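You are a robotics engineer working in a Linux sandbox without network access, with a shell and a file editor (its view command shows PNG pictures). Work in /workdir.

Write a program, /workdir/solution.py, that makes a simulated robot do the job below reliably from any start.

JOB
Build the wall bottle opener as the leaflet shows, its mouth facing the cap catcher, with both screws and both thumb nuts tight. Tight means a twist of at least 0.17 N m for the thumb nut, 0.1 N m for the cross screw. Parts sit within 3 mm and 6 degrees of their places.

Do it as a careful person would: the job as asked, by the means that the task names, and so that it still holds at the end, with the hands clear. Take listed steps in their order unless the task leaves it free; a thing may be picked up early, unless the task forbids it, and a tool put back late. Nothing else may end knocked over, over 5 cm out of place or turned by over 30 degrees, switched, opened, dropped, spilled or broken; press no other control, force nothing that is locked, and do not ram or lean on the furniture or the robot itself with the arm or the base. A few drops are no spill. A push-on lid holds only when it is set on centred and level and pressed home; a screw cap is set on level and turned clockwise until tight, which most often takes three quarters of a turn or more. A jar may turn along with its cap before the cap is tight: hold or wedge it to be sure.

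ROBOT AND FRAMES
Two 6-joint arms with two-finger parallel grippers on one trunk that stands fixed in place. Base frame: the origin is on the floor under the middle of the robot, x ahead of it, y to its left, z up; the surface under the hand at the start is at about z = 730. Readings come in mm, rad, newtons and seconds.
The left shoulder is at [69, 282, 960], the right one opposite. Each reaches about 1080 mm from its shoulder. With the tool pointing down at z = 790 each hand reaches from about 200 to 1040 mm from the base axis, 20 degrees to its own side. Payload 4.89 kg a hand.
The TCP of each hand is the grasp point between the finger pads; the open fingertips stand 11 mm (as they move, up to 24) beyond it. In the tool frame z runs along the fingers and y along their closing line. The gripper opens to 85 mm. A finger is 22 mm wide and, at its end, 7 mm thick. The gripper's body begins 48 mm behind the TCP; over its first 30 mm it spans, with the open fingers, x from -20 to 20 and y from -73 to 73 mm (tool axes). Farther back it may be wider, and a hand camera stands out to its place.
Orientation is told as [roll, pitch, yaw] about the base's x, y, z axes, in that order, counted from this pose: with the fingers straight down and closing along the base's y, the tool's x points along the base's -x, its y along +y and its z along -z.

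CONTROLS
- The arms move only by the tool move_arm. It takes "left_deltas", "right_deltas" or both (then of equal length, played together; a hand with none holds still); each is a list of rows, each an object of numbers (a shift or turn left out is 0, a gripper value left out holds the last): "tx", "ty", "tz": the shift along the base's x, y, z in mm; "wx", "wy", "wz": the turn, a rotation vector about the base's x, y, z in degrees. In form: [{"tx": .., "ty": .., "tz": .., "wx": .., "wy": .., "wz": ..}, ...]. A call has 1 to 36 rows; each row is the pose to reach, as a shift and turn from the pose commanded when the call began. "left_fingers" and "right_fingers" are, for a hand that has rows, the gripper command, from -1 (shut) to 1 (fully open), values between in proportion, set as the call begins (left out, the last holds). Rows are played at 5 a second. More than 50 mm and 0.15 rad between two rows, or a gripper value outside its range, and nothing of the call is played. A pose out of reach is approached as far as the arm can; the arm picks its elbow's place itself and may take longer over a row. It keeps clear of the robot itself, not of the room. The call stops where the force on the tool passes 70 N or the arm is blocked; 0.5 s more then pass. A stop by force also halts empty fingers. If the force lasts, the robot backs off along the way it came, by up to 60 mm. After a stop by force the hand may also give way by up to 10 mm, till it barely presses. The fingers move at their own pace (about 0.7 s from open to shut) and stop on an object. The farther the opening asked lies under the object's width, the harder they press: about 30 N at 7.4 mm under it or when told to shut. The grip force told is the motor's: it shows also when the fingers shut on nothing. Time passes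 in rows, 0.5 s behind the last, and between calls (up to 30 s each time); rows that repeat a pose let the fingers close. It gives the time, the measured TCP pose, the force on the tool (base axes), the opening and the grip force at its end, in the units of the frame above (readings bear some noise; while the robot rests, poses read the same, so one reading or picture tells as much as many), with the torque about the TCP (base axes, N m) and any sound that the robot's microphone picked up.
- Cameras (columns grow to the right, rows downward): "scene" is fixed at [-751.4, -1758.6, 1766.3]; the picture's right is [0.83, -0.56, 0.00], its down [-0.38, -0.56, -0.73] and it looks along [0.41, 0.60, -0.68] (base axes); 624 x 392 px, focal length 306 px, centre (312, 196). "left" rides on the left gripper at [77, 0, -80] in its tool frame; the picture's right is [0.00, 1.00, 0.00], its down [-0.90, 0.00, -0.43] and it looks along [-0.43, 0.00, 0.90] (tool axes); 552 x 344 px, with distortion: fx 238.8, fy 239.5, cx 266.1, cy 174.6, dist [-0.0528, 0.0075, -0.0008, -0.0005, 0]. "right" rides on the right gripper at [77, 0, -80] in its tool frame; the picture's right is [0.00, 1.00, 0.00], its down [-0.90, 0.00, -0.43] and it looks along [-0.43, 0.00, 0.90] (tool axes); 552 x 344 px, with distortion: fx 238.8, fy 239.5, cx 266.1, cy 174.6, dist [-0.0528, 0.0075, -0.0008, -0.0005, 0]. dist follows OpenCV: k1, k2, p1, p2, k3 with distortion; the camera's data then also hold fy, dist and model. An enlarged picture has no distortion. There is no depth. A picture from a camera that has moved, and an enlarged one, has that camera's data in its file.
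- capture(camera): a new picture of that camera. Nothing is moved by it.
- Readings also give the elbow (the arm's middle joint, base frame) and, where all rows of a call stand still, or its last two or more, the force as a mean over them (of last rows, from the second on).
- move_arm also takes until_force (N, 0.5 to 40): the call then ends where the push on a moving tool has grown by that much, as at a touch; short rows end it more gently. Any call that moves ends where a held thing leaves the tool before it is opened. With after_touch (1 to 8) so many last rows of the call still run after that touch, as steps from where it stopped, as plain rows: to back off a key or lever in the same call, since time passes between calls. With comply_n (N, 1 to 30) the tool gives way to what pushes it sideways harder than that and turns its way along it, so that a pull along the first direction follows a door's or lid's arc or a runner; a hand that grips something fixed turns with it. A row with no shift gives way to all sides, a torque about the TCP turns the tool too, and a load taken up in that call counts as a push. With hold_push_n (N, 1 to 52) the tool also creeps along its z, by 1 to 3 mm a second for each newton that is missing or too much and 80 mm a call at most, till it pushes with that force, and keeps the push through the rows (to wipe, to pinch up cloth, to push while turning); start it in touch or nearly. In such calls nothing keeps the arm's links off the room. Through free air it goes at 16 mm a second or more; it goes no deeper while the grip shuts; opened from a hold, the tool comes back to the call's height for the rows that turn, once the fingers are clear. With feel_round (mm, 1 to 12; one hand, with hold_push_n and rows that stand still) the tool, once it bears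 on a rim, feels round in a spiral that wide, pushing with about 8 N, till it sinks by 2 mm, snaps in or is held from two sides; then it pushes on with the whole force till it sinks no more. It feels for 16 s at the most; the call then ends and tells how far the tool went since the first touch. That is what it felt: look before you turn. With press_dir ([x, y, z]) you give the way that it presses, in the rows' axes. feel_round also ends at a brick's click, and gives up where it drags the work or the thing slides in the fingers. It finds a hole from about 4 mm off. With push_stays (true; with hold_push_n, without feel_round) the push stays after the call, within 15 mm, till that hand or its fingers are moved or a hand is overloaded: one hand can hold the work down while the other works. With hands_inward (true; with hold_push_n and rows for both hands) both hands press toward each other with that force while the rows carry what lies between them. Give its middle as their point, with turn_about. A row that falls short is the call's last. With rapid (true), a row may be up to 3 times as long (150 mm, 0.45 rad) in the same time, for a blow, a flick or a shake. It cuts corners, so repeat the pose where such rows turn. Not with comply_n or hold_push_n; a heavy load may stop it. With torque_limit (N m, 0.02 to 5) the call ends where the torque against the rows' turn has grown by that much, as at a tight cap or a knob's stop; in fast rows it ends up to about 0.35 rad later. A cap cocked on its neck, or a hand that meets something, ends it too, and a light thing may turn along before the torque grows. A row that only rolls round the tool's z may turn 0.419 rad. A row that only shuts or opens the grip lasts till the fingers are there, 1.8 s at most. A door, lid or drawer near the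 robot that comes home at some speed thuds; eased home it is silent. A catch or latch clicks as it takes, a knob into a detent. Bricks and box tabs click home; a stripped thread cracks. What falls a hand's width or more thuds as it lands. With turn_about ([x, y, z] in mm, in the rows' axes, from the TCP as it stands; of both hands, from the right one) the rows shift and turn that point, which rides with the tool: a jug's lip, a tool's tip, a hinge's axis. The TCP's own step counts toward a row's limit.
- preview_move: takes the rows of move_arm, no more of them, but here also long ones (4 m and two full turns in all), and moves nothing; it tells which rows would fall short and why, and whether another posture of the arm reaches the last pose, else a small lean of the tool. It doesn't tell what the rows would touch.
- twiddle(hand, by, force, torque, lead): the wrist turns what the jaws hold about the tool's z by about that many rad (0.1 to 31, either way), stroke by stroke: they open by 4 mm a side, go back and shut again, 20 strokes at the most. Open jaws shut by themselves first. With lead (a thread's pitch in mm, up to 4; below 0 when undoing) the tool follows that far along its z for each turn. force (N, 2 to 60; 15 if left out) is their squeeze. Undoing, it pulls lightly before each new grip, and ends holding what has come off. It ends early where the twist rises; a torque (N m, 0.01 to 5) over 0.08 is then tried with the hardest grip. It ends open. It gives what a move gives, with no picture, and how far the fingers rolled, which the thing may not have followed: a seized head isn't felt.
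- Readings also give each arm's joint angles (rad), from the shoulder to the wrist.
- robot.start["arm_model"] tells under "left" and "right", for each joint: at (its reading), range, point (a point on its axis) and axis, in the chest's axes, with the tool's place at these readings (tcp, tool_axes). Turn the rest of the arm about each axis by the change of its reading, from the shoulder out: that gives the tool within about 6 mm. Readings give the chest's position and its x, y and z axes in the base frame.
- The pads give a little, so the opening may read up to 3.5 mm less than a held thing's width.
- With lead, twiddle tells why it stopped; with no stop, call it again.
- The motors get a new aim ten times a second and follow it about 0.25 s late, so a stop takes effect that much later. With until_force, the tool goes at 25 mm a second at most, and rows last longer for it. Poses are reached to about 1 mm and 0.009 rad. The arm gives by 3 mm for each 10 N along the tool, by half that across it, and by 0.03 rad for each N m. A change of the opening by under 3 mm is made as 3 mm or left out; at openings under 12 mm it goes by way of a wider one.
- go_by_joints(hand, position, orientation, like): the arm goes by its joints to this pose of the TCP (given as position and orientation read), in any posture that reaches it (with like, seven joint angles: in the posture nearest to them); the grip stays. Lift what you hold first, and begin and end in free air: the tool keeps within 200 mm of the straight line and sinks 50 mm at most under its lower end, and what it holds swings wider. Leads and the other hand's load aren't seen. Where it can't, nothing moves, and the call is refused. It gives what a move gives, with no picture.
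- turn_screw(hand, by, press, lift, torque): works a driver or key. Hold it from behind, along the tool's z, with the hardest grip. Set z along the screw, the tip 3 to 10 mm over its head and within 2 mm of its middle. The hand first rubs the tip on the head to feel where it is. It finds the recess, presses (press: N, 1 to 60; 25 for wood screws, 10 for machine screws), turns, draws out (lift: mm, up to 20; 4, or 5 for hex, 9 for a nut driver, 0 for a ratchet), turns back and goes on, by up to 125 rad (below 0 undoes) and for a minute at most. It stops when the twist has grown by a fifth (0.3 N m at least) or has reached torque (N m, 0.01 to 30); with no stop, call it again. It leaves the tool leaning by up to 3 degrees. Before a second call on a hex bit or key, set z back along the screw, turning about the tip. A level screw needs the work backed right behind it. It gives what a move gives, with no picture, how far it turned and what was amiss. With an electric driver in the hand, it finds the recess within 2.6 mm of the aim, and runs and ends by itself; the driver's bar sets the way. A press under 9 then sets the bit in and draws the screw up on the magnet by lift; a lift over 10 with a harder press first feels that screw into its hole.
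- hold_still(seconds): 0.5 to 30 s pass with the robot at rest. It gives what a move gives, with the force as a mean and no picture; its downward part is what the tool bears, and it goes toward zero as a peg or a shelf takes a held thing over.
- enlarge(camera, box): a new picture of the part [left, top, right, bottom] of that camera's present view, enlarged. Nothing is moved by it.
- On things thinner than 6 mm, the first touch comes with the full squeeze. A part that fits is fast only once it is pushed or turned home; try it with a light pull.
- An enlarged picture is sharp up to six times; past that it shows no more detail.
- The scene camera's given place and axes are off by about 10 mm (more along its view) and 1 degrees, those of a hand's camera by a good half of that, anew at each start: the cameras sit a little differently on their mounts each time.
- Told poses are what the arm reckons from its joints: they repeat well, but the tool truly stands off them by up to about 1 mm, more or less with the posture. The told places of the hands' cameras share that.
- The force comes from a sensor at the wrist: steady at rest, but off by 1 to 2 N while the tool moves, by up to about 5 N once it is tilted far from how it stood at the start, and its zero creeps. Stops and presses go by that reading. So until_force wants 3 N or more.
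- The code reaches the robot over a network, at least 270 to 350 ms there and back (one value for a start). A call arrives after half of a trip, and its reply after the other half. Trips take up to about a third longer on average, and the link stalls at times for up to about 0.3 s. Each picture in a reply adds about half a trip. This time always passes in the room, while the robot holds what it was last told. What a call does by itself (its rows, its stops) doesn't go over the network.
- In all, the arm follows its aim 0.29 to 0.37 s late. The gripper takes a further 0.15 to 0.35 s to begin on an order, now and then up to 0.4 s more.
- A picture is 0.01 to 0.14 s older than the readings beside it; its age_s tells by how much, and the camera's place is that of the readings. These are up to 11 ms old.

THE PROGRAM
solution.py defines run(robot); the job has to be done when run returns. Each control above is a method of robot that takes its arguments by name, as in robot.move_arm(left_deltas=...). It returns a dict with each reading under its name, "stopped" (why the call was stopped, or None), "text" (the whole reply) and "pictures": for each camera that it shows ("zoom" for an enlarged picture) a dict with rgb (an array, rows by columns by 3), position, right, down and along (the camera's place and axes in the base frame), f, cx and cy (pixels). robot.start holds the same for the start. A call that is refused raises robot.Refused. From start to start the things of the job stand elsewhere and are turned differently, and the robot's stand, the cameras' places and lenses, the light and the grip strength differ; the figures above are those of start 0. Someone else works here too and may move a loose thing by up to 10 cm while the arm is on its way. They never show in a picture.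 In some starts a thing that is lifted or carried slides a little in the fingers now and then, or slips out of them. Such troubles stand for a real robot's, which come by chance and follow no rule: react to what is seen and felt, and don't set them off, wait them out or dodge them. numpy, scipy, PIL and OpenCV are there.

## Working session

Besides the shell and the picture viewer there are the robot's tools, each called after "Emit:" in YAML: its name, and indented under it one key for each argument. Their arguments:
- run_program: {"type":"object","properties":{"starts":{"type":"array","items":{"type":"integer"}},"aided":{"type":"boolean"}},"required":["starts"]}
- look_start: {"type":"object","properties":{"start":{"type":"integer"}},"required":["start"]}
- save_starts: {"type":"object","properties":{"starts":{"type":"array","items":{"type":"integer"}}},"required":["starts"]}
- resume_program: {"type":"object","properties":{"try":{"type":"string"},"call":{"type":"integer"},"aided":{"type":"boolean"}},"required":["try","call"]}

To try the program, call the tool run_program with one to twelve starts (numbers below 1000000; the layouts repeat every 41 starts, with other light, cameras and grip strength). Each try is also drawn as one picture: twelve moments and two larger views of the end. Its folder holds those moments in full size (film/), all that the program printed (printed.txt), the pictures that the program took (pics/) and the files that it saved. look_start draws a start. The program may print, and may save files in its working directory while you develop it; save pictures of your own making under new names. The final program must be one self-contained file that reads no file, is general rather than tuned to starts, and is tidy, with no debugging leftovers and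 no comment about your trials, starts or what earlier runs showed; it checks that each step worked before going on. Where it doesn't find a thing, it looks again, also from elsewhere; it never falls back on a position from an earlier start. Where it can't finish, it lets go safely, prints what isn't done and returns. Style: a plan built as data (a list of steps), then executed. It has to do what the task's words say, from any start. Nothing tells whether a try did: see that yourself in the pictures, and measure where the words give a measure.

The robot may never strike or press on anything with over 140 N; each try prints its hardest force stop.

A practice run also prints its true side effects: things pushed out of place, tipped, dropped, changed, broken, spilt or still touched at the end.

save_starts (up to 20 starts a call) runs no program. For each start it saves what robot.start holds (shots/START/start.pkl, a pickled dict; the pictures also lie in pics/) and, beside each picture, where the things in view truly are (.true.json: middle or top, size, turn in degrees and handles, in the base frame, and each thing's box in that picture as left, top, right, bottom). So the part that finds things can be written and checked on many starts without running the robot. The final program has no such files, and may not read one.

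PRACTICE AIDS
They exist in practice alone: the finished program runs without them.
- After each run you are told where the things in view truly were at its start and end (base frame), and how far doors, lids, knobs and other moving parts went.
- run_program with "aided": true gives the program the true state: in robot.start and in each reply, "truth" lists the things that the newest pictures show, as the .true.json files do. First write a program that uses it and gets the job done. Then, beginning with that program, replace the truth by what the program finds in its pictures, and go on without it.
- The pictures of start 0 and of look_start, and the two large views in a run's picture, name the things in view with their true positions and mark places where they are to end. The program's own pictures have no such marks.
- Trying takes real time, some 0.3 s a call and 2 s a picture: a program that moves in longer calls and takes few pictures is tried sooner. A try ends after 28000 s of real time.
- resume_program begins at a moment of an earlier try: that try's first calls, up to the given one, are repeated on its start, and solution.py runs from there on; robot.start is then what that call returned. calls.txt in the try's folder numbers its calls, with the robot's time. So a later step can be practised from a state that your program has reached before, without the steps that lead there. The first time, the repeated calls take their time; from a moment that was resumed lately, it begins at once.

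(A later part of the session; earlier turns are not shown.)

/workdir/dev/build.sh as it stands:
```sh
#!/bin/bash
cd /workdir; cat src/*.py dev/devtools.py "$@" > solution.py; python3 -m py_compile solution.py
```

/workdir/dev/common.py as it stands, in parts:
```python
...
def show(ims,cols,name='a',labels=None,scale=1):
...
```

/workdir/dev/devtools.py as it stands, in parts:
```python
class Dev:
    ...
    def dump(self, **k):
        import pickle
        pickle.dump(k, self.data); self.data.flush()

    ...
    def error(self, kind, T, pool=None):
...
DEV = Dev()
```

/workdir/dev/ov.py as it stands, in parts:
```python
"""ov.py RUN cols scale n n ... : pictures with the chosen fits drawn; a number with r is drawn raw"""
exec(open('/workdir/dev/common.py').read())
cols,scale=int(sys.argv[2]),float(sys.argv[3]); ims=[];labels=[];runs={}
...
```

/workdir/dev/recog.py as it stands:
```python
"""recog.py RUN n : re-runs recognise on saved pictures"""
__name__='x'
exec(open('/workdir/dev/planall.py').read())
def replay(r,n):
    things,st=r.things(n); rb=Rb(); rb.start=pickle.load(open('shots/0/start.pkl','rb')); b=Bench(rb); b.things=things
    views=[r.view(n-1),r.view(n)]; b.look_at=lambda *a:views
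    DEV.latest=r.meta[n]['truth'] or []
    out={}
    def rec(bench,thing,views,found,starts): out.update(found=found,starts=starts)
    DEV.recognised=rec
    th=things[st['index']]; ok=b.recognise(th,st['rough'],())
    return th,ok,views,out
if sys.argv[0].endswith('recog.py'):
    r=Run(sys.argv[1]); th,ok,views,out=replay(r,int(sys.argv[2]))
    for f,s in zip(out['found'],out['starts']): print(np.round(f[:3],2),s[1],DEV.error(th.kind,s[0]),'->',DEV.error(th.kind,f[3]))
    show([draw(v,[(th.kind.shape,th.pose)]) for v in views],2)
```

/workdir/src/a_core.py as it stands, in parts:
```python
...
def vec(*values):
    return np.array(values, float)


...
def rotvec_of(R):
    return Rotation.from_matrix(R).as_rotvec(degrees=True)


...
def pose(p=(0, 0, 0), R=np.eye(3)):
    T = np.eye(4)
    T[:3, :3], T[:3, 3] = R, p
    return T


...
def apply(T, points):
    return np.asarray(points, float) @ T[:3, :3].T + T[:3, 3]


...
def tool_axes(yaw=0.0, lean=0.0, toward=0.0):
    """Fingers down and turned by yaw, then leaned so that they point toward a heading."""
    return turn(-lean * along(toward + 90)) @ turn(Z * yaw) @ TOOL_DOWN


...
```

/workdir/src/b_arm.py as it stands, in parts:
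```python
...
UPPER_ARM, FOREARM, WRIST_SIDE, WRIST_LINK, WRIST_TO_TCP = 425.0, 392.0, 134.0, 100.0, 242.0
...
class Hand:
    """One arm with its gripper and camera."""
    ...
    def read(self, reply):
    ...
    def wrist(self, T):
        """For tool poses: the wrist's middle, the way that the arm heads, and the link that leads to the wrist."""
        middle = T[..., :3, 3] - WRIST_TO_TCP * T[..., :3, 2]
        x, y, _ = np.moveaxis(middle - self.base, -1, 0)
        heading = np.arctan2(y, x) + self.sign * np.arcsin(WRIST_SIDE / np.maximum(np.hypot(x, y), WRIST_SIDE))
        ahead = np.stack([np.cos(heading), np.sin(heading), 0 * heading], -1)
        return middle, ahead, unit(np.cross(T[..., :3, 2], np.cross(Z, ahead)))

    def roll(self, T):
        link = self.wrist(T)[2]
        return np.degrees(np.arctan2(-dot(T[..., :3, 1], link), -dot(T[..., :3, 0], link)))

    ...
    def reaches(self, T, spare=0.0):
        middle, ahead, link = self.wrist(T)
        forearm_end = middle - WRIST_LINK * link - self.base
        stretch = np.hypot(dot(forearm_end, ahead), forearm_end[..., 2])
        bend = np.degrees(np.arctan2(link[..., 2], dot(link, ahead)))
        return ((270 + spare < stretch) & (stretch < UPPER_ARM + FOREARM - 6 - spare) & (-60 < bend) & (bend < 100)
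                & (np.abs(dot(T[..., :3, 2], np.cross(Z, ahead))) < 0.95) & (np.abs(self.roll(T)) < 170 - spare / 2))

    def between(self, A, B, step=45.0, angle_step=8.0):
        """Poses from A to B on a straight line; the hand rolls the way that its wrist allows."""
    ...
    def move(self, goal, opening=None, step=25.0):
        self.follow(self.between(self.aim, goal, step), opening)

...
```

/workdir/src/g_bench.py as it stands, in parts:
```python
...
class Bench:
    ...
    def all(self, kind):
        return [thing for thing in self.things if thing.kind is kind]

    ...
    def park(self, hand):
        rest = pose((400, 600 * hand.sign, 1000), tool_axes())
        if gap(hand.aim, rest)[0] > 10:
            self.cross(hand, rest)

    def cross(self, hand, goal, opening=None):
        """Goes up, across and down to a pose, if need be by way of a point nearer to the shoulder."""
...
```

```bash
cd /workdir && cat > dev/rall.py <<'E'
"""rall.py KIND RUN... : re-runs every recognise of a kind"""
__name__='x'
import sys
args=sys.argv[1:]; sys.argv=['x']
exec(open('/workdir/dev/recog.py').read())
for name in args[1:]:
    r=Run(name)
    for row in r.rows:
        if row['what']=='state' and 'index' in row and args[0] in row['things'][row['index']][0]:
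            th,ok,views,out=replay(r,row['n'])
            best=max(out['found'],key=lambda e:e[0])
            print(name,row['n'],ok,np.round(best[:3],2),apply(best[3],th.kind.middle).round(),DEV.error(th.kind,best[3]),np.round([f[1] for f in out['found']],2),flush=True)
E
python3 dev/rall.py screw 019_start0 019_start5 019_start34 2>&1 | grep -v "^$" | cut -c1-200
```

```text
019_start0 33 True [1.23 0.68 0.7 ] [757. 320. 734.] err [-0.6  1.   0.4] yaw -1 tilt 74/74 [0.67 0.68 0.47 0.51 0.4  0.55 0.58 0.47 0.47]
019_start0 37 True [1.28 0.71 0.65] [540. 119. 734.] err [-0.   1.1  0.4] yaw -44 tilt 74/74 [0.71 0.71 0.48 0.36 0.4  0.52 0.52 0.37 0.32]
019_start0 47 False [0.76 0.27 0.09] [986. 251. 734.] err [121.8 241.9   0.4] yaw 179 tilt 74/74 [0.24 0.27 0.33 0.2 ]
019_start5 33 True [1.32 0.74 0.67] [830. 175. 734.] err [ 0.6 -0.4  0.4] yaw 1 tilt 74/74 [0.42 0.74 0.45 0.46 0.54 0.75 0.45 0.54 0.41]
019_start5 37 True [1.22 0.67 0.65] [830. 174. 734.] err [ 0.8 -1.   0.4] yaw 1 tilt 74/74 [0.4  0.67 0.41 0.45 0.54 0.69 0.51 0.51 0.43]
019_start5 39 True [1.26 0.7  0.66] [846. 106. 734.] err [-0.3  0.1  0.4] yaw 1 tilt 74/74 [0.39 0.7  0.69 0.59 0.49 0.7  0.7  0.56 0.39]
019_start5 41 True [1.31 0.74 0.64] [821. 115. 734.] err [0.2 0.4 0.4] yaw -42 tilt 74/74 [0.15 0.73 0.74 0.56 0.41 0.61 0.72 0.55 0.38]
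019_start5 45 True [1.3  0.75 0.62] [501. 300. 734.] err [-0.3  0.4  0.4] yaw -43 tilt 75/74 [0.75 0.75 0.75 0.55 0.45 0.54 0.58 0.62 0.41]
019_start5 47 True [1.29 0.74 0.63] [501. 300. 734.] err [-0.4  0.2  0.4] yaw -43 tilt 74/74 [0.74 0.73 0.74 0.57 0.43 0.75 0.75 0.58 0.4 ]
019_start5 49 True [1.29 0.74 0.6 ] [500. 300. 734.] err [-0.7  0.2  0.4] yaw -43 tilt 74/74 [0.74 0.74 0.74 0.57 0.41 0.76 0.75 0.6  0.39]
019_start5 51 True [1.27 0.73 0.61] [501. 300. 734.] err [-0.3  0.2  0.4] yaw -44 tilt 74/74 [0.72 0.72 0.73 0.55 0.47 0.58 0.56 0.57 0.4 ]
019_start5 53 True [1.27 0.73 0.62] [501. 300. 734.] err [-0.2  0.4  0.5] yaw -43 tilt 74/74 [0.73 0.72 0.47 0.39 0.47 0.73 0.54 0.53 0.4 ]
019_start5 55 True [1.2  0.72 0.62] [500. 300. 736.] err [-1.1  0.2  1.9] yaw -42 tilt 72/74 [0.67 0.67 0.67 0.51 0.38 0.72 0.71 0.59 0.39]
019_start5 57 True [1.32 0.75 0.6 ] [500. 300. 734.] err [-0.5  0.3  0.4] yaw -43 tilt 74/74 [0.75 0.75 0.53 0.46 0.46 0.58 0.6  0.47 0.36]
019_start5 59 True [1.29 0.73 0.6 ] [501. 300. 734.] err [-0.5  0.3  0.5] yaw -43 tilt 74/74 [0.73 0.72 0.72 0.58 0.46 0.74 0.73 0.49 0.38]
019_start34 37 True [1.24 0.68 0.39] [618. 147. 734.] err [-0.5  0.3  0.4] yaw 1 tilt 74/74 [0.68 0.68 0.5  0.38 0.38 0.49 0.62 0.38 0.37]
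019_start34 41 True [1.15 0.59 0.34] [500. 180. 734.] err [-0.7 -0.1  0.4] yaw -45 tilt 74/74 [0.6  0.59 0.44 0.43 0.57 0.35]
019_start34 51 True [1.16 0.62 0.4 ] [729. 276. 734.] err [0.1 0.4 0.4] yaw 1 tilt 74/74 [0.51 0.62 0.49 0.48 0.49 0.43 0.34]
019_start34 55 True [1.13 0.66 0.23] [520. 159. 734.] err [ 0.2 -0.5  0.4] yaw -44 tilt 74/74 [0.65 0.66 0.66 0.66 0.49 0.67 0.49 0.32]
019_start34 65 True [1.17 0.66 0.61] [859. 423. 744.] err [-0.8  0.5 -1.2] yaw 1 tilt 87/0 [0.64 0.66 0.54 0.28 0.3  0.17]
019_start34 69 True [1.07 0.52 0.6 ] [500. 340. 744.] err [-1.4 -0.8 -1.2] yaw 0 tilt 87/0 [0.52 0.52 0.32 0.51 0.34 0.54 0.32 0.53 0.15]
019_start34 87 True [1.09 0.55 0.51] [496.  41. 744.] err [ 5.5 -0.8  1.8] yaw 3 tilt 87/101 [0.54 0.55 0.55 0.25 0.64 0.31 0.65 0.14]
019_start34 91 True [1.06 0.57 0.5 ] [496.  41. 744.] err [ 5.4 -0.7  1.8] yaw 3 tilt 87/101 [0.55 0.57 0.25 0.37 0.56 0.51 0.64 0.28 0.14]
019_start34 97 True [1.07 0.55 0.5 ] [495.  32. 744.] err [5.  0.1 1.8] yaw 3 tilt 87/101 [0.54 0.55 0.25 0.26 0.55 0.29 0.64 0.25 0.28 0.15]
019_start34 127 True [1.22 0.68 0.59] [500.  38. 742.] err [ 1.3  3.  -2.8] yaw -1 tilt 87/0 [0.68 0.68 0.26 0.27 0.7  0.7  0.3  0.14]
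019_start34 131 True [1.25 0.71 0.55] [500.  38. 744.] err [ 1.1  2.8 -1.2] yaw -1 tilt 87/0 [0.7  0.5  0.33 0.71 0.34 0.71 0.34 0.73 0.15]
019_start34 149 True [1.14 0.62 0.52] [502.  36. 742.] err [ 0.1  5.5 -1.4] yaw -3 tilt 87/79 [0.62 0.4  0.25 0.25 0.71 0.35 0.29 0.16]
019_start34 153 True [1.14 0.62 0.55] [502.  36. 742.] err [ 0.1  5.4 -1.4] yaw -3 tilt 87/79 [0.62 0.59 0.24 0.59 0.28 0.4  0.65 0.26 0.65 0.16]
019_start34 165 True [1.2  0.67 0.58] [500.  41. 744.] err [4.  0.7 3.8] yaw 3 tilt 87/137 [0.68 0.67 0.29 0.27 0.54 0.29 0.54 0.16]
019_start34 167 True [1.35 0.76 0.6 ] [499.  39. 745.] err [ 2.6 -0.9  4.7] yaw 3 tilt 86/137 [0.76 0.49 0.29 0.3  0.62 0.28 0.27 0.17]
019_start34 172 True [1.1  0.59 0.54] [504.  33. 744.] err [ 5.2 -0.8  1.8] yaw 3 tilt 87/101 [0.59 0.59 0.25 0.4  0.25 0.68 0.67 0.26 0.17]
019_start34 176 True [1.06 0.55 0.55] [861. 422. 744.] err [-2.7  3.5  1.8] yaw 4 tilt 87/101 [0.56 0.55 0.27 0.24 0.56 0.43 0.26 0.2 ]
```

```bash
cd /workdir && grep -E "SETBACK|BUG|END|leg|STEP" runs/019_start0/log.txt | cut -c1-200 | head -50; grep -E "SETBACK|BUG|END|leg|STEP" runs/019_start5/log.txt | cut -c1-200 | head -50
```

```text
[0s v0] STEP look over the table cpu 1
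[87s v20] STEP seat the opener in its pocket cpu 28
[122s v22] leg opener right grip 1 last lean 0
[184s v31] STEP set the first screw in its hole cpu 34
[193s v33] leg screw left grip 3 stop at [535. 115. 732.] lean 0
[232s v37] leg screw left grip 1 last lean 61
[284s v45] STEP set the second screw in its hole cpu 41
[306s v49] SETBACK Setback('the left hand fell short by 13 mm (None)') follow:209 < cross:1285 < travel:1253 < look_at:1340 < recognise:1386 < inspect:1379 < fetch:1591 < pick:1887 < set_screw:1942
[306s v49] STEP set the second screw in its hole cpu 45
[312s v49] SETBACK Setback('the left hand fell short by 26 mm (None)') follow:209 < cross:1285 < travel:1253 < look_at:1340 < whereabouts:1368 < inspect:1375 < fetch:1591 < pick:1887 < set_screw:1942
[312s v49] STEP set the second screw in its hole cpu 46
[323s v51] SETBACK Setback('the left hand fell short by 6 mm (None)') follow:209 < cross:1285 < travel:1253 < look_at:1340 < recognise:1386 < inspect:1379 < fetch:1591 < pick:1887 < set_screw:1942
[323s v51] STEP set the second screw in its hole cpu 48
[340s v53] SETBACK Setback('the left hand fell short by 7 mm (None)') follow:209 < cross:1285 < travel:1253 < look_at:1340 < recognise:1386 < inspect:1379 < fetch:1591 < pick:1887 < set_screw:1942
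[340s v53] STEP set the second screw in its hole cpu 50
[356s v55] SETBACK Setback('the left hand fell short by 12 mm (None)') follow:209 < cross:1285 < travel:1253 < look_at:1340 < recognise:1386 < inspect:1379 < fetch:1591 < pick:1887 < set_screw:1942
[356s v55] STEP set the second screw in its hole cpu 52
[360s v55] SETBACK Setback('the left hand fell short by 25 mm (None)') follow:209 < cross:1285 < travel:1253 < look_at:1340 < whereabouts:1368 < inspect:1375 < fetch:1591 < pick:1887 < set_screw:1942
[360s v55] STEP set the second screw in its hole cpu 53
[373s v57] SETBACK Setback('the left hand fell short by 7 mm (None)') follow:209 < cross:1285 < travel:1253 < look_at:1340 < recognise:1386 < inspect:1379 < fetch:1591 < pick:1887 < set_screw:1942
[373s v57] STEP set the second screw in its hole cpu 55
[389s v59] SETBACK Setback('the left hand fell short by 12 mm (None)') follow:209 < cross:1285 < travel:1253 < look_at:1340 < recognise:1386 < inspect:1379 < fetch:1591 < pick:1887 < set_screw:1942
[396s v59] END cpu 57
[0s v0] STEP look over the table cpu 1
[86s v20] STEP seat the opener in its pocket cpu 30
[123s v22] leg opener left grip 1 last lean 0
[173s v31] STEP set the first screw in its hole cpu 36
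[215s v39] leg screw NONE
[245s v41] leg screw left grip 2 stop at [507. 300. 732.] lean 0
[279s v45] leg screw right grip 1 last lean 60
[293s v45] SETBACK Setback('the right hand fell short by 71 mm (None)') follow:209 < cross:1285 < travel:1253 < take:1478 < fetch:1604 < pick:1887 < set_screw:1942
[293s v45] STEP set the first screw in its hole cpu 50
[308s v47] leg screw right grip 1 last lean 60
[322s v47] SETBACK Setback('the right hand fell short by 68 mm (None)') follow:209 < cross:1285 < travel:1253 < take:1478 < fetch:1604 < pick:1887 < set_screw:1942
[322s v47] STEP set the first screw in its hole cpu 53
[338s v49] leg screw right grip 1 last lean 60
[352s v49] SETBACK Setback('the right hand fell short by 70 mm (None)') follow:209 < cross:1285 < travel:1253 < take:1478 < fetch:1604 < pick:1887 < set_screw:1942
[352s v49] STEP set the first screw in its hole cpu 56
[367s v51] leg screw right grip 1 last lean 60
[381s v51] SETBACK Setback('the right hand fell short by 71 mm (None)') follow:209 < cross:1285 < travel:1253 < take:1478 < fetch:1604 < pick:1887 < set_screw:1942
[381s v51] STEP set the first screw in its hole cpu 59
[396s v53] leg screw right grip 1 last lean 60
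[410s v53] SETBACK Setback('the right hand fell short by 70 mm (None)') follow:209 < cross:1285 < travel:1253 < take:1478 < fetch:1604 < pick:1887 < set_screw:1942
[410s v53] STEP set the first screw in its hole cpu 63
[426s v55] leg screw right grip 1 last lean 60
[440s v55] SETBACK Setback('the right hand fell short by 67 mm (None)') follow:209 < cross:1285 < travel:1253 < take:1478 < fetch:1604 < pick:1887 < set_screw:1942
[440s v55] STEP set the first screw in its hole cpu 66
[457s v57] leg screw right grip 1 last lean 60
[471s v57] SETBACK Setback('the right hand fell short by 72 mm (None)') follow:209 < cross:1285 < travel:1253 < take:1478 < fetch:1604 < pick:1887 < set_screw:1942
[471s v57] STEP set the first screw in its hole cpu 69
[486s v59] leg screw right grip 1 last lean 60
[500s v59] SETBACK Setback('the right hand fell short by 73 mm (None)') follow:209 < cross:1285 < travel:1253 < take:1478 < fetch:1604 < pick:1887 < set_screw:1942
[507s v59] END cpu 72
```

```bash
cd /workdir && ls runs/019_start5 && awk '{ if (NR<3) print }' runs/019_start5/calls.txt | cut -c1-400; grep -nE " 2(79|8[0-9]|9[0-4])\.[0-9]" runs/019_start5/calls.txt | cut -c1-500 | head -20; python3 - <<'E'
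import pickle,numpy as np
s=pickle.load(open('/workdir/shots/5/start.pkl','rb'))
for side in ('left','right'):
    print(side,{k:(np.round(v,2).tolist()) for k,v in s['arm_model'][side].items()})
E
```

```text
calls.txt
data.pkl
film
film.png
log.txt
pics
printed.txt
solution.py
1 3.6 s move_arm
2 5.3 s move_arm
119:119 279.2 s enlarge
120:120 284.2 s move_arm
121:121 291.5 s move_arm
122:122 292.6 s move_armTraceback (most recent call last):
  File "<stdin>", line 4, in <module>
    return _wrapfunc(a, 'round', decimals=decimals, out=out)
    return _wrapit(obj, method, *args, **kwds)
    result = getattr(arr, method)(*args, **kwds)
numpy._core._exceptions._UFuncOutputCastingError: Cannot cast ufunc 'multiply' output from dtype('float64') to dtype('bool') with casting rule 'same_kind'
```

```bash
cd /workdir && cat > dev/exp6.py <<'E'


def run(robot):
    import pickle
    bench = Bench(robot)
    for hand in bench.hands:
        bench.park(hand)
    rng, out = np.random.default_rng(int(abs(robot.start['left_position'][0]) * 10)), []
    for hand in bench.hands:
        hand.move(pose((600, 250 * hand.sign, 1000), tool_axes(0)))
        n = 0
        while n < 250:
            p = vec(rng.uniform(450, 1050), rng.uniform(-450, 450), rng.uniform(745, 1000))
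            T = pose(p, tool_axes(rng.uniform(-180, 180), rng.uniform(0, 64), rng.uniform(-180, 180)))
            line = hand.between(hand.aim, T, 45, 8)
            if len(line) > 36 or not hand.reaches(np.array(line)).all():
                continue
            n += 1
            rows = [dict(zip(("tx", "ty", "tz", "wx", "wy", "wz"), map(float, np.r_[U[:3, 3] - hand.aim[:3, 3], rotvec_of(U[:3, :3] @ hand.aim[:3, :3].T)]))) for U in line]
            try:
                reply = robot.preview_move(**{hand.side + '_deltas': rows})
                out.append((hand.side, np.array(line), reply['text']))
            except robot.Refused as e:
                out.append((hand.side, np.array(line), 'REFUSED ' + str(e)))
        bench.park(hand)
    pickle.dump((out, {k: v for k, v in robot.start.items() if k != 'pictures'}), open('prev.pkl', 'wb'))
E
dev/build.sh dev/exp6.py && python3 - <<'E'
import pickle,numpy as np
s=pickle.load(open('/workdir/shots/5/start.pkl','rb'))
for side in ('left',):
    for k,v in s['arm_model'][side].items(): print(k,v)
E
```

```text
at [-0.21537, 0.12165, 0.0, 1.67918, 1.80048, 1.5708, -0.21537]
range [[-2.96706, 2.96706], [-1.65806, 1.95477], [0.0, 0.0], [0.03491, 2.86234], [-1.15192, 4.76475], [-2.96706, 2.96706], [-3.05433, 3.05433]]
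point [[60.0, 420.0, 0.0], [89.5, 285.2, 0.0], [89.5, 285.2, 0.0], [111.8, 424.2, 421.9], [484.7, 505.7, 332.5], [511.9, 381.7, 332.5], [609.5, 403.0, 232.5]]
axis [[0.0, 0.0, -1.0], [-0.2137, 0.9769, 0.0], [0.0, 0.0, 0.0], [-0.2137, 0.9769, 0.0], [0.2137, -0.9769, 0.0], [0.9769, 0.2137, -0.0002], [0.0002, 0.0, 1.0]]
slides [False, False, False, False, False, False, False]
tcp [609.5, 403.0, 90.5]
tool_axes [[-1.0, 0.0001, 0.0002], [0.0001, 1.0, 0.0], [-0.0002, 0.0, -1.0]]
```

Emit:
run_program:
  starts: [5,0,34,12]
  aided: true

```text
start 5: the program ran to its end; ended at 197 s after 506 calls; force stops 0; side effects: none; picture: runs/020_start5/film.png
truly, at the start (base frame, mm): oak backboard middle [617.0, 71.0, 771.0], turned 79.0 degrees; notched catcher side middle [639.0, -150.0, 766.0], turned -78.0 degrees; notched catcher side middle [649.0, -197.0, 766.0], turned -78.0 degrees; catcher bottom middle [660.0, -244.0, 762.0], turned -78.0 degrees; front slat middle [852.0, -140.0, 736.0], turned -93.0 degrees; front slat middle [807.0, -289.0, 736.0], turned 84.0 degrees; cast opener middle [799.0, 291.0, 746.0], turned -141.0 degrees; thumb nut middle [870.0, -88.0, 737.0], turned 165.0 degrees; thumb nut middle [709.0, 283.0, 737.0], turned -92.0 degrees; cross screw middle [829.0, 175.0, 734.0], turned 76.0 degrees; cross screw middle [846.0, 106.0, 734.0], turned -13.0 degrees; cross screwdriver middle [774.0, 388.0, 745.0], turned -5.0 degrees; panel rack middle [649.0, -197.0, 743.0], turned -78.0 degrees; opener blank middle [668.0, 558.0, 741.0], turned 0.0 degrees; backing square middle [613.0, 640.0, 736.0], turned -90.0 degrees; heel block middle [698.0, 640.0, 743.0], turned -90.0 degrees
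truly, at the end (base frame, mm): oak backboard middle [617.0, 71.0, 771.0], turned 79.0 degrees; notched catcher side middle [639.0, -150.0, 766.0], turned -78.0 degrees; notched catcher side middle [649.0, -197.0, 766.0], turned -78.0 degrees; catcher bottom middle [660.0, -244.0, 762.0], turned -78.0 degrees; front slat middle [852.0, -140.0, 736.0], turned -93.0 degrees; front slat middle [807.0, -289.0, 736.0], turned 84.0 degrees; cast opener middle [799.0, 291.0, 746.0], turned -141.0 degrees; thumb nut middle [870.0, -88.0, 737.0], turned 165.0 degrees; thumb nut middle [709.0, 283.0, 737.0], turned -92.0 degrees; cross screw middle [829.0, 175.0, 734.0], turned 76.0 degrees; cross screw middle [846.0, 106.0, 734.0], turned -13.0 degrees; backing square middle [613.0, 640.0, 736.0], turned -90.0 degrees; maple bottle opener middle [573.0, -765.0, 741.0], turned -90.0 degrees; opener blank middle [668.0, 558.0, 741.0], turned 0.0 degrees; heel block middle [698.0, 640.0, 743.0], turned -90.0 degrees; walnut bottle opener middle [573.0, -845.0, 741.0], turned -90.0 degrees

start 0: the program ran to its end; ended at 211 s after 506 calls; force stops 0; side effects: none; picture: runs/020_start0/film.png
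truly, at the start (base frame, mm): oak backboard middle [744.0, 70.0, 771.0], turned -90.0 degrees; notched catcher side middle [615.0, -180.0, 766.0], turned -75.0 degrees; notched catcher side middle [627.0, -227.0, 766.0], turned -75.0 degrees; catcher bottom middle [640.0, -273.0, 762.0], turned -75.0 degrees; front slat middle [779.0, -195.0, 736.0], turned -35.0 degrees; front slat middle [849.0, -324.0, 736.0], turned -69.0 degrees; cast opener middle [544.0, 289.0, 746.0], turned 145.0 degrees; thumb nut middle [907.0, -14.0, 737.0], turned 29.0 degrees; thumb nut middle [616.0, 22.0, 737.0], turned 97.0 degrees; cross screw middle [864.0, 9.0, 734.0], turned 88.0 degrees; cross screw middle [758.0, 319.0, 734.0], turned 104.0 degrees; panel rack middle [627.0, -227.0, 743.0], turned -75.0 degrees; cross screwdriver middle [827.0, 419.0, 745.0], turned -20.0 degrees; opener blank middle [718.0, 558.0, 741.0], turned 0.0 degrees; screw block middle [913.0, 180.0, 741.0], turned -90.0 degrees; backing square middle [663.0, 640.0, 736.0], turned -90.0 degrees
truly, at the end (base frame, mm): oak backboard middle [744.0, 70.0, 771.0], turned -90.0 degrees; notched catcher side middle [615.0, -180.0, 766.0], turned -75.0 degrees; notched catcher side middle [627.0, -227.0, 766.0], turned -75.0 degrees; catcher bottom middle [640.0, -273.0, 762.0], turned -75.0 degrees; front slat middle [779.0, -195.0, 736.0], turned -35.0 degrees; front slat middle [849.0, -324.0, 736.0], turned -69.0 degrees; cast opener middle [544.0, 289.0, 746.0], turned 145.0 degrees; thumb nut middle [907.0, -14.0, 737.0], turned 29.0 degrees; thumb nut middle [616.0, 22.0, 737.0], turned 97.0 degrees; cross screw middle [864.0, 9.0, 734.0], turned 88.0 degrees; cross screw middle [758.0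, 319.0, 734.0], turned 104.0 degrees; backing square middle [663.0, 640.0, 736.0], turned -90.0 degrees; maple bottle opener middle [623.0, -765.0, 741.0], turned -90.0 degrees; opener blank middle [718.0, 558.0, 741.0], turned 0.0 degrees; walnut bottle opener middle [623.0, -845.0, 741.0], turned -90.0 degrees; heel block middle [748.0, 640.0, 743.0], turned -90.0 degrees

start 34: the program ran to its end; ended at 183 s after 506 calls; force stops 0; side effects: none; picture: runs/020_start34/film.png
truly, at the start (base frame, mm): oak backboard middle [721.0, 90.0, 771.0], turned -91.0 degrees; notched catcher side middle [687.0, -162.0, 766.0], turned -94.0 degrees; notched catcher side middle [684.0, -210.0, 766.0], turned -94.0 degrees; catcher bottom middle [680.0, -257.0, 762.0], turned -94.0 degrees; front slat middle [867.0, -131.0, 736.0], turned -36.0 degrees; front slat middle [812.0, -297.0, 736.0], turned -177.0 degrees; cast opener middle [600.0, 354.0, 746.0], turned -79.0 degrees; thumb nut middle [785.0, -174.0, 737.0], turned 50.0 degrees; thumb nut middle [794.0, -95.0, 737.0], turned 20.0 degrees; cross screw middle [729.0, 276.0, 734.0], turned 155.0 degrees; cross screw middle [618.0, 147.0, 734.0], turned -135.0 degrees; panel rack middle [684.0, -210.0, 743.0], turned -94.0 degrees; screw block middle [863.0, 230.0, 741.0], turned -90.0 degrees; cross screwdriver middle [860.0, 422.0, 745.0], turned 15.0 degrees; nut board middle [863.0, 70.0, 743.0], turned -90.0 degrees; opener blank middle [668.0, 608.0, 741.0], turned 0.0 degrees
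truly, at the end (base frame, mm): oak backboard middle [721.0, 90.0, 771.0], turned -91.0 degrees; notched catcher side middle [687.0, -162.0, 766.0], turned -94.0 degrees; notched catcher side middle [684.0, -210.0, 766.0], turned -94.0 degrees; catcher bottom middle [680.0, -257.0, 762.0], turned -94.0 degrees; front slat middle [867.0, -131.0, 736.0], turned -36.0 degrees; front slat middle [812.0, -297.0, 736.0], turned -177.0 degrees; cast opener middle [600.0, 354.0, 746.0], turned -79.0 degrees; thumb nut middle [785.0, -174.0, 737.0], turned 50.0 degrees; thumb nut middle [794.0, -95.0, 737.0], turned 20.0 degrees; cross screw middle [729.0, 276.0, 734.0], turned 155.0 degrees; cross screw middle [618.0, 147.0, 734.0], turned -135.0 degrees; maple bottle opener middle [573.0, -715.0, 741.0], turned -90.0 degrees; backing square middle [613.0, 690.0, 736.0], turned -90.0 degrees; walnut bottle opener middle [573.0, -795.0, 741.0], turned -90.0 degrees; opener blank middle [668.0, 608.0, 741.0], turned 0.0 degrees; heel block middle [698.0, 690.0, 743.0], turned -90.0 degrees

start 12: the program ran to its end; ended at 219 s after 506 calls; force stops 0; side effects: none; picture: runs/020_start12/film.png
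truly, at the start (base frame, mm): oak backboard middle [612.0, 10.0, 771.0], turned -6.0 degrees; notched catcher side middle [703.0, -216.0, 766.0], turned -93.0 degrees; notched catcher side middle [700.0, -264.0, 766.0], turned -93.0 degrees; catcher bottom middle [697.0, -312.0, 762.0], turned -93.0 degrees; front slat middle [838.0, -210.0, 736.0], turned 134.0 degrees; front slat middle [589.0, -157.0, 736.0], turned 175.0 degrees; cast opener middle [708.0, 153.0, 746.0], turned -83.0 degrees; thumb nut middle [860.0, -341.0, 737.0], turned -47.0 degrees; thumb nut middle [830.0, -233.0, 749.0], turned -128.0 degrees; cross screw middle [756.0, -149.0, 734.0], turned -14.0 degrees; cross screw middle [573.0, 196.0, 734.0], turned -73.0 degrees; panel rack middle [700.0, -264.0, 743.0], turned -93.0 degrees; cross screwdriver middle [827.0, 273.0, 745.0], turned 3.0 degrees; nut board middle [863.0, -30.0, 743.0], turned -90.0 degrees; screw block middle [863.0, 130.0, 741.0], turned -90.0 degrees
truly, at the end (base frame, mm): oak backboard middle [612.0, 10.0, 771.0], turned -6.0 degrees; notched catcher side middle [703.0, -216.0, 766.0], turned -93.0 degrees; notched catcher side middle [700.0, -264.0, 766.0], turned -93.0 degrees; catcher bottom middle [697.0, -312.0, 762.0], turned -93.0 degrees; front slat middle [838.0, -210.0, 736.0], turned 134.0 degrees; front slat middle [589.0, -157.0, 736.0], turned 175.0 degrees; cast opener middle [708.0, 153.0, 746.0], turned -83.0 degrees; thumb nut middle [860.0, -341.0, 737.0], turned -47.0 degrees; thumb nut middle [830.0, -233.0, 749.0], turned -128.0 degrees; cross screw middle [756.0, -149.0, 734.0], turned -14.0 degrees; cross screw middle [573.0, 196.0, 734.0], turned -73.0 degrees; backing square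 middle [613.0, 590.0, 736.0], turned -90.0 degrees; maple bottle opener middle [573.0, -815.0, 741.0], turned -90.0 degrees; opener blank middle [668.0, 508.0, 741.0], turned 0.0 degrees; heel block middle [698.0, 590.0, 743.0], turned -90.0 degrees; jig base middle [678.0, 800.0, 771.0], turned -90.0 degrees
```

```bash
cd /workdir && cat > /tmp/an.py <<'E'
exec(open('/workdir/dev/common.py').read())
import re,collections
rows=[]
for f in sorted(glob.glob('runs/020*/prev.pkl')):
    out,st=pickle.load(open(f,'rb'))
    rows+=[(st,)+o for o in out]
c=collections.Counter(re.sub(r'[-\d.]+','#',r[3])[:260] for r in rows)
for k,v in c.most_common(12): print(v,repr(k))
E
python3 /tmp/an.py
```

```text
1898 'every row is in reach'
18 'left hand would fall short: row # (row #: joint # at its end (# is at the shoulder); short by # mm and # rad; another posture of the arm reaches the last pose)'
18 'right hand would fall short: row # (row #: joint # at its end (# is at the shoulder); short by # mm and # rad; another posture of the arm reaches the last pose)'
13 'left hand would fall short: row #, # (row #: joint # at its end (# is at the shoulder); short by # mm and # rad; another posture of the arm reaches the last pose)'
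12 'right hand would fall short: row #, #, # (row #: joint # at its end (# is at the shoulder); short by # mm and # rad; another posture of the arm reaches the last pose)'
11 'right hand would fall short: row #, # (row #: joint # at its end (# is at the shoulder); short by # mm and # rad; another posture of the arm reaches the last pose)'
7 'right hand would fall short: row #, #, #, # (row #: joint # at its end (# is at the shoulder); short by # mm and # rad; another posture of the arm reaches the last pose)'
5 'left hand would fall short: row #, #, #, # (row #: joint # at its end (# is at the shoulder); short by # mm and # rad; another posture of the arm reaches the last pose)'
3 'left hand would fall short: row #, #, # (row #: joint # at its end (# is at the shoulder); short by # mm and # rad; another posture of the arm reaches the last pose)'
3 "left hand would fall short: row # (row #: the arm would meet the robot's body; short by # mm and # rad; no clear posture reaches the last pose from here; it does with the tool turned by [#, #, #] rad about the base axes)"
2 'left hand would fall short: row #, #, #, #, #, # (row #: joint # at its end (# is at the shoulder); short by # mm and # rad; another posture of the arm reaches the last pose)'
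2 'left hand would fall short: row #, #, #, #, # (row #: joint # at its end (# is at the shoulder); short by # mm and # rad; another posture of the arm reaches the last pose)'
```

```bash
cd /workdir && cat >> /tmp/an.py <<'E'
class Rb: pass
print()
for st,side,line,text in rows:
    if text.startswith('every'): continue
    rb=Rb(); rb.start=st; h=Hand(rb,side)
    i=int(re.search(r'row (\d+)',text).group(1))-1
    T=line[i]; middle,ahead,link=h.wrist(T)
    fe=middle-WRIST_LINK*link-h.base
    bend=np.degrees(np.arctan2(link[2],link@ahead))
    why=re.search(r'\(row \d+: (.*?); short by (\S+) mm and (\S+)',text)
    print(side,T[:3,3].round(),'z',T[:3,2].round(2),'r,h',round(fe@ahead),round(fe[2]),'str',round(np.hypot(fe@ahead,fe[2])),'bend',round(bend),'side',round(T[:3,2]@np.cross(Z,ahead),2),'roll',round(h.roll(T)),why.group(1)[:28],why.group(2),why.group(3))
E
python3 /tmp/an.py | tail -n +14 | sort -k17 | awk 'NR%3==0 || /body|not|out of/' | cut -c1-170
```

```text
right [529.  83. 766.] z [-0.06 -0.31 -0.95] r,h 643 61 str 646 bend -14 side -0.2 roll 139 joint 6 at its end (1 is at  4.0 0.785
right [461. -98. 836.] z [-0.1 -0.6 -0.8] r,h 529 116 str 542 bend -28 side -0.43 roll 140 joint 6 at its end (1 is at  3.0 0.75
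right [532. -24. 951.] z [-0.09 -0.77 -0.63] r,h 677 211 str 709 bend -41 side -0.53 roll 135 joint 6 at its end (1 is at  3.0 0.785
right [521. 121. 811.] z [ 0.27 -0.34 -0.9 ] r,h 625 76 str 630 bend -4 side -0.42 roll 138 joint 6 at its end (1 is at  3.0 0.733
left [673. -80. 960.] z [-0.07  0.12 -0.99] r,h 712 252 str 756 bend -7 side 0.07 roll -151 joint 6 at its end (1 is at  2.0 0.593
right [515.  84. 988.] z [-0.08  0.15 -0.98] r,h 553 265 str 613 bend 1 side 0.17 roll 147 joint 6 at its end (1 is at  3.0 0.646
right [608. 124. 774.] z [-0.25  0.19 -0.95] r,h 676 56 str 678 bend -8 side 0.29 roll 156 joint 6 at its end (1 is at  2.0 0.506
right [615. 410. 943.] z [-0.02  0.66 -0.75] r,h 776 116 str 785 bend 29 side 0.5 roll 137 joint 3 at its end (1 is at  20.0 4.189
right [781. 202. 819.] z [-0.21  0.64 -0.74] r,h 793 31 str 793 bend 4 side 0.67 roll 159 joint 3 at its end (1 is at  13.0 3.368
left [ 496. -354.  771.] z [ 0.75  0.23 -0.63] r,h 759 -56 str 761 bend 11 side 0.77 roll -65 the arm would meet the other 16.0 0.052
right [ 638. -356.  850.] z [ 0.57  0.7  -0.44] r,h 337 -33 str 339 bend 17 side 0.89 roll -160 joint 6 at its end (1 is at  1.0 0.227
left [ 490. -283.  855.] z [ 0.73  0.35 -0.58] r,h 716 32 str 716 bend 3 side 0.81 roll 114 the arm would meet the other 11.0 0.017
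left [ 516. -155.  954.] z [ 0.12 -0.83 -0.55] r,h 478 60 str 481 bend 42 side -0.68 roll -141 joint 6 at its end (1 is at  2.0 0.524
left [ 568. -209.  993.] z [ 0.27 -0.79 -0.55] r,h 543 89 str 550 bend 50 side -0.52 roll -138 joint 6 at its end (1 is at  3.0 0.646
right [ 708. -150.  881.] z [ 0.35 -0.56 -0.75] r,h 581 92 str 588 bend 7 side -0.65 roll 160 joint 6 at its end (1 is at  1.0 0.349
left [ 650. -220.  815.] z [ 0.01 -0.03 -1.  ] r,h 753 94 str 759 bend 2 side -0.02 roll -147 joint 6 at its end (1 is at  3.0 0.646
right [587. -52. 770.] z [ 0.22  0.09 -0.97] r,h 476 22 str 477 bend 13 side -0.0 roll 164 joint 6 at its end (1 is at  2.0 0.349
left [ 484. -237.  805.] z [-0.25  0.18 -0.95] r,h 745 105 str 752 bend -17 side -0.06 roll -141 joint 6 at its end (1 is at  4.0 0.785
right [573. -29. 907.] z [ 0.45  0.14 -0.88] r,h 434 113 str 448 bend 28 side -0.08 roll 155 joint 6 at its end (1 is at  3.0 0.471
left [ 562. -121.  796.] z [-0.08 -0.19 -0.98] r,h 607 69 str 611 bend 2 side -0.2 roll -152 joint 6 at its end (1 is at  3.0 0.559
right [762. -10. 895.] z [ 0.58 -0.03 -0.81] r,h 603 79 str 608 bend 32 side -0.28 roll 166 joint 6 at its end (1 is at  1.0 0.314
right [518.   4. 910.] z [ 0.14 -0.36 -0.92] r,h 551 185 str 581 bend -7 side -0.37 roll 147 joint 6 at its end (1 is at  3.0 0.611
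right [687. 132. 893.] z [ 0.28 -0.35 -0.89] r,h 738 150 str 753 bend -1 side -0.45 roll 144 joint 6 at its end (1 is at  3.0 0.646
left [ 481. -425.  905.] z [-0.28 -0.44 -0.85] r,h 776 135 str 788 bend 9 side -0.5 roll -133 joint 3 at its end (1 is at  18.0 3.473
left [918. -34. 849.] z [ 0.35 -0.75 -0.57] r,h 733 -38 str 734 bend 40 side -0.67 roll -156 joint 3 at its end (1 is at  13.0 3.578
right [538. -63. 779.] z [ 0.61 -0.65 -0.45] r,h 496 -68 str 500 bend -2 side -0.89 roll -66 the arm would meet the robot 33.0 0.122
right [689. -25. 774.] z [-0.07  0.04 -1.  ] r,h 640 61 str 643 bend -3 side 0.07 roll 164 joint 6 at its end (1 is at  1.0 0.349
left [753. -93. 870.] z [ 0.07  0.1  -0.99] r,h 752 149 str 767 bend 1 side 0.13 roll -156 joint 6 at its end (1 is at  3.0 0.489
right [643. 228. 984.] z [ 0.02  0.36 -0.93] r,h 697 227 str 733 bend 13 side 0.28 roll 151 joint 6 at its end (1 is at  3.0 0.559
right [869.  11. 998.] z [ 0.38  0.45 -0.81] r,h 689 183 str 713 bend 31 side 0.34 roll 162 joint 3 at its end (1 is at  11.0 3.578
right [518.  81. 973.] z [ 0.49  0.7  -0.51] r,h 399 54 str 403 bend 56 side 0.39 roll 146 joint 6 at its end (1 is at  3.0 0.559
left [565.   3. 903.] z [ 0.56  0.39 -0.73] r,h 519 99 str 528 bend 12 side 0.66 roll -144 joint 6 at its end (1 is at  2.0 0.559
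left [685.  30. 874.] z [ 0.48  0.7  -0.53] r,h 645 51 str 647 bend -5 side 0.85 roll -132 the arm would meet the robot 9.0 0.105
left [883. 226. 916.] z [ 0.39  0.79 -0.47] r,h 716 43 str 717 bend 15 side 0.88 roll 79 the arm would meet the robot 23.0 0.122
```

```bash
cd /workdir && cat > dev/exp6.py <<'E'


def run(robot):
    import pickle
    bench = Bench(robot)
    for hand in bench.hands:
        bench.park(hand)
    rng, out = np.random.default_rng(int(abs(robot.start['left_position'][0]) * 10)), []
    for hand in bench.hands:
        hand.move(pose((600, 250 * hand.sign, 1000), tool_axes(0)))
        n = 0
        while n < 500:
            p = vec(rng.uniform(450, 1000), rng.uniform(-450, 450), rng.uniform(745, 900))
            T = pose(p, tool_axes(rng.uniform(-180, 180), rng.uniform(20, 66), rng.uniform(-180, 180)))
            middle, ahead, link = hand.wrist(T)
            if not (hand.sign * middle[1] < -100 and middle[0] < 500 if n % 3 == 0 else abs(T[:3, 2] @ np.cross(Z, ahead)) > 0.72 if n % 3 == 1 else middle[0] < 380):
                continue
            line = hand.between(hand.aim, T, 45, 8)
            if len(line) > 36 or not hand.reaches(np.array(line)).all():
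                continue
            n += 1
            rows, last = [], np.zeros(3)
            for U in line:
                w = rotvec_of(U[:3, :3] @ hand.aim[:3, :3].T)
                if w @ last < 0 and np.linalg.norm(w) > 90:
                    w = w * (1 - 360 / np.linalg.norm(w))
                last = w
                rows.append(dict(zip(("tx", "ty", "tz", "wx", "wy", "wz"), map(float, np.r_[U[:3, 3] - hand.aim[:3, 3], w]))))
            try:
                reply = robot.preview_move(**{hand.side + '_deltas': rows})
                out.append((hand.side, np.array(line), reply['text']))
            except robot.Refused as e:
                out.append((hand.side, np.array(line), 'REFUSED ' + str(e)))
        bench.park(hand)
    pickle.dump((out, {k: v for k, v in robot.start.items() if k != 'pictures'}), open('prev.pkl', 'wb'))
E
dev/build.sh dev/exp6.py
```

```text
(no output)
```

Emit:
run_program:
  starts: [5,0]

```text
start 5: the program ran to its end; ended at 371 s after 1006 calls; force stops 0; side effects: none; picture: runs/021_start5/film.png
truly, at the start (base frame, mm): oak backboard middle [617.0, 71.0, 771.0], turned 79.0 degrees; notched catcher side middle [639.0, -150.0, 766.0], turned -78.0 degrees; notched catcher side middle [649.0, -197.0, 766.0], turned -78.0 degrees; catcher bottom middle [660.0, -244.0, 762.0], turned -78.0 degrees; front slat middle [852.0, -140.0, 736.0], turned -93.0 degrees; front slat middle [807.0, -289.0, 736.0], turned 84.0 degrees; cast opener middle [799.0, 291.0, 746.0], turned -141.0 degrees; thumb nut middle [870.0, -88.0, 737.0], turned 165.0 degrees; thumb nut middle [709.0, 283.0, 737.0], turned -92.0 degrees; cross screw middle [829.0, 175.0, 734.0], turned 76.0 degrees; cross screw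 middle [846.0, 106.0, 734.0], turned -13.0 degrees; cross screwdriver middle [774.0, 388.0, 745.0], turned -5.0 degrees; panel rack middle [649.0, -197.0, 743.0], turned -78.0 degrees; opener blank middle [668.0, 558.0, 741.0], turned 0.0 degrees; backing square middle [613.0, 640.0, 736.0], turned -90.0 degrees; heel block middle [698.0, 640.0, 743.0], turned -90.0 degrees
truly, at the end (base frame, mm): oak backboard middle [617.0, 71.0, 771.0], turned 79.0 degrees; notched catcher side middle [639.0, -150.0, 766.0], turned -78.0 degrees; notched catcher side middle [649.0, -197.0, 766.0], turned -78.0 degrees; catcher bottom middle [660.0, -244.0, 762.0], turned -78.0 degrees; front slat middle [852.0, -140.0, 736.0], turned -93.0 degrees; front slat middle [807.0, -289.0, 736.0], turned 84.0 degrees; cast opener middle [799.0, 291.0, 746.0], turned -141.0 degrees; thumb nut middle [870.0, -88.0, 737.0], turned 165.0 degrees; thumb nut middle [709.0, 283.0, 737.0], turned -92.0 degrees; cross screw middle [829.0, 175.0, 734.0], turned 76.0 degrees; cross screw middle [846.0, 106.0, 734.0], turned -13.0 degrees; backing square middle [613.0, 640.0, 736.0], turned -90.0 degrees; maple bottle opener middle [573.0, -765.0, 741.0], turned -90.0 degrees; opener blank middle [668.0, 558.0, 741.0], turned 0.0 degrees; heel block middle [698.0, 640.0, 743.0], turned -90.0 degrees; walnut bottle opener middle [573.0, -845.0, 741.0], turned -90.0 degrees

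start 0: the program ran to its end; ended at 399 s after 1006 calls; force stops 0; side effects: none; picture: runs/021_start0/film.png
truly, at the start (base frame, mm): oak backboard middle [744.0, 70.0, 771.0], turned -90.0 degrees; notched catcher side middle [615.0, -180.0, 766.0], turned -75.0 degrees; notched catcher side middle [627.0, -227.0, 766.0], turned -75.0 degrees; catcher bottom middle [640.0, -273.0, 762.0], turned -75.0 degrees; front slat middle [779.0, -195.0, 736.0], turned -35.0 degrees; front slat middle [849.0, -324.0, 736.0], turned -69.0 degrees; cast opener middle [544.0, 289.0, 746.0], turned 145.0 degrees; thumb nut middle [907.0, -14.0, 737.0], turned 29.0 degrees; thumb nut middle [616.0, 22.0, 737.0], turned 97.0 degrees; cross screw middle [864.0, 9.0, 734.0], turned 88.0 degrees; cross screw middle [758.0, 319.0, 734.0], turned 104.0 degrees; panel rack middle [627.0, -227.0, 743.0], turned -75.0 degrees; cross screwdriver middle [827.0, 419.0, 745.0], turned -20.0 degrees; opener blank middle [718.0, 558.0, 741.0], turned 0.0 degrees; screw block middle [913.0, 180.0, 741.0], turned -90.0 degrees; backing square middle [663.0, 640.0, 736.0], turned -90.0 degrees
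truly, at the end (base frame, mm): oak backboard middle [744.0, 70.0, 771.0], turned -90.0 degrees; notched catcher side middle [615.0, -180.0, 766.0], turned -75.0 degrees; notched catcher side middle [627.0, -227.0, 766.0], turned -75.0 degrees; catcher bottom middle [640.0, -273.0, 762.0], turned -75.0 degrees; front slat middle [779.0, -195.0, 736.0], turned -35.0 degrees; front slat middle [849.0, -324.0, 736.0], turned -69.0 degrees; cast opener middle [544.0, 289.0, 746.0], turned 145.0 degrees; thumb nut middle [907.0, -14.0, 737.0], turned 29.0 degrees; thumb nut middle [616.0, 22.0, 737.0], turned 97.0 degrees; cross screw middle [864.0, 9.0, 734.0], turned 88.0 degrees; cross screw middle [758.0, 319.0, 734.0], turned 104.0 degrees; backing square middle [663.0, 640.0, 736.0], turned -90.0 degrees; maple bottle opener middle [623.0, -765.0, 741.0], turned -90.0 degrees; opener blank middle [718.0, 558.0, 741.0], turned 0.0 degrees; walnut bottle opener middle [623.0, -845.0, 741.0], turned -90.0 degrees; heel block middle [748.0, 640.0, 743.0], turned -90.0 degrees
```

```bash
cd /workdir && cat > /tmp/an.py <<'E'
exec(open('/workdir/dev/common.py').read())
import re,collections
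import matplotlib
E
python3 /tmp/an.py 2>&1 | tail -1; cat > /tmp/an.py <<'E'
exec(open('/workdir/dev/common.py').read())
import re,collections
class Rb: pass
D=[]
for f in sorted(glob.glob('runs/021*/prev.pkl')):
    out,st=pickle.load(open(f,'rb'))
    for side,line,text in out:
        rb=Rb(); rb.start=st; h=Hand(rb,side)
        if text.startswith('every'): T,why=line[-1],'ok'
        else:
            T=line[int(re.search(r'row (\d+)',text).group(1))-1]; why=re.search(r'\(row \d+: (.*?);',text).group(1)
        middle,ahead,link=h.wrist(T); fe=middle-WRIST_LINK*link-h.base
        D.append(dict(why=why,x=middle[0],y=middle[1]*h.sign,z=middle[2],side=T[:3,2]@np.cross(Z,ahead)*h.sign,roll=h.roll(T)*h.sign,bend=np.degrees(np.arctan2(link[2],link@ahead)),stretch=np.hypot(fe@ahead,fe[2]),hand=side,T=T))
print(collections.Counter(d['why'] for d in D))
col={'ok':(200,200,200)}
def plot(a,b,ra,rb_):
    im=np.full((420,560,3),255,np.uint8)
    for d in sorted(D,key=lambda d:d['why']!='ok'):
        c=(190,190,190) if d['why']=='ok' else (255,0,0) if 'other' in d['why'] else (0,0,255) if 'body' in d['why'] else (0,160,0)
        cv2.circle(im,(int((d[a]-ra[0])/(ra[1]-ra[0])*560),int(420-(d[b]-rb_[0])/(rb_[1]-rb_[0])*420)),2,c,-1)
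    for i in range(0,11,1):
        cv2.putText(im,f'{ra[0]+(ra[1]-ra[0])*i/10:.4g}',(i*56,412),0,.3,(0,0,0)); cv2.putText(im,f'{rb_[0]+(rb_[1]-rb_[0])*i/10:.4g}',(0,420-i*42),0,.3,(0,0,0))
    cv2.putText(im,a+' / '+b,(240,15),0,.5,(0,0,0))
    return im
show([plot('y','x',(-700,700),(200,900)),plot('side','roll',(-1,1),(-200,200)),plot('side','bend',(-1,1),(-100,100))],3)
E
python3 /tmp/an.py
```

```text
ModuleNotFoundError: No module named 'matplotlib'
Counter({'ok': 1863, 'the arm would meet the other arm': 73, "the arm would meet the robot's body": 64})
```

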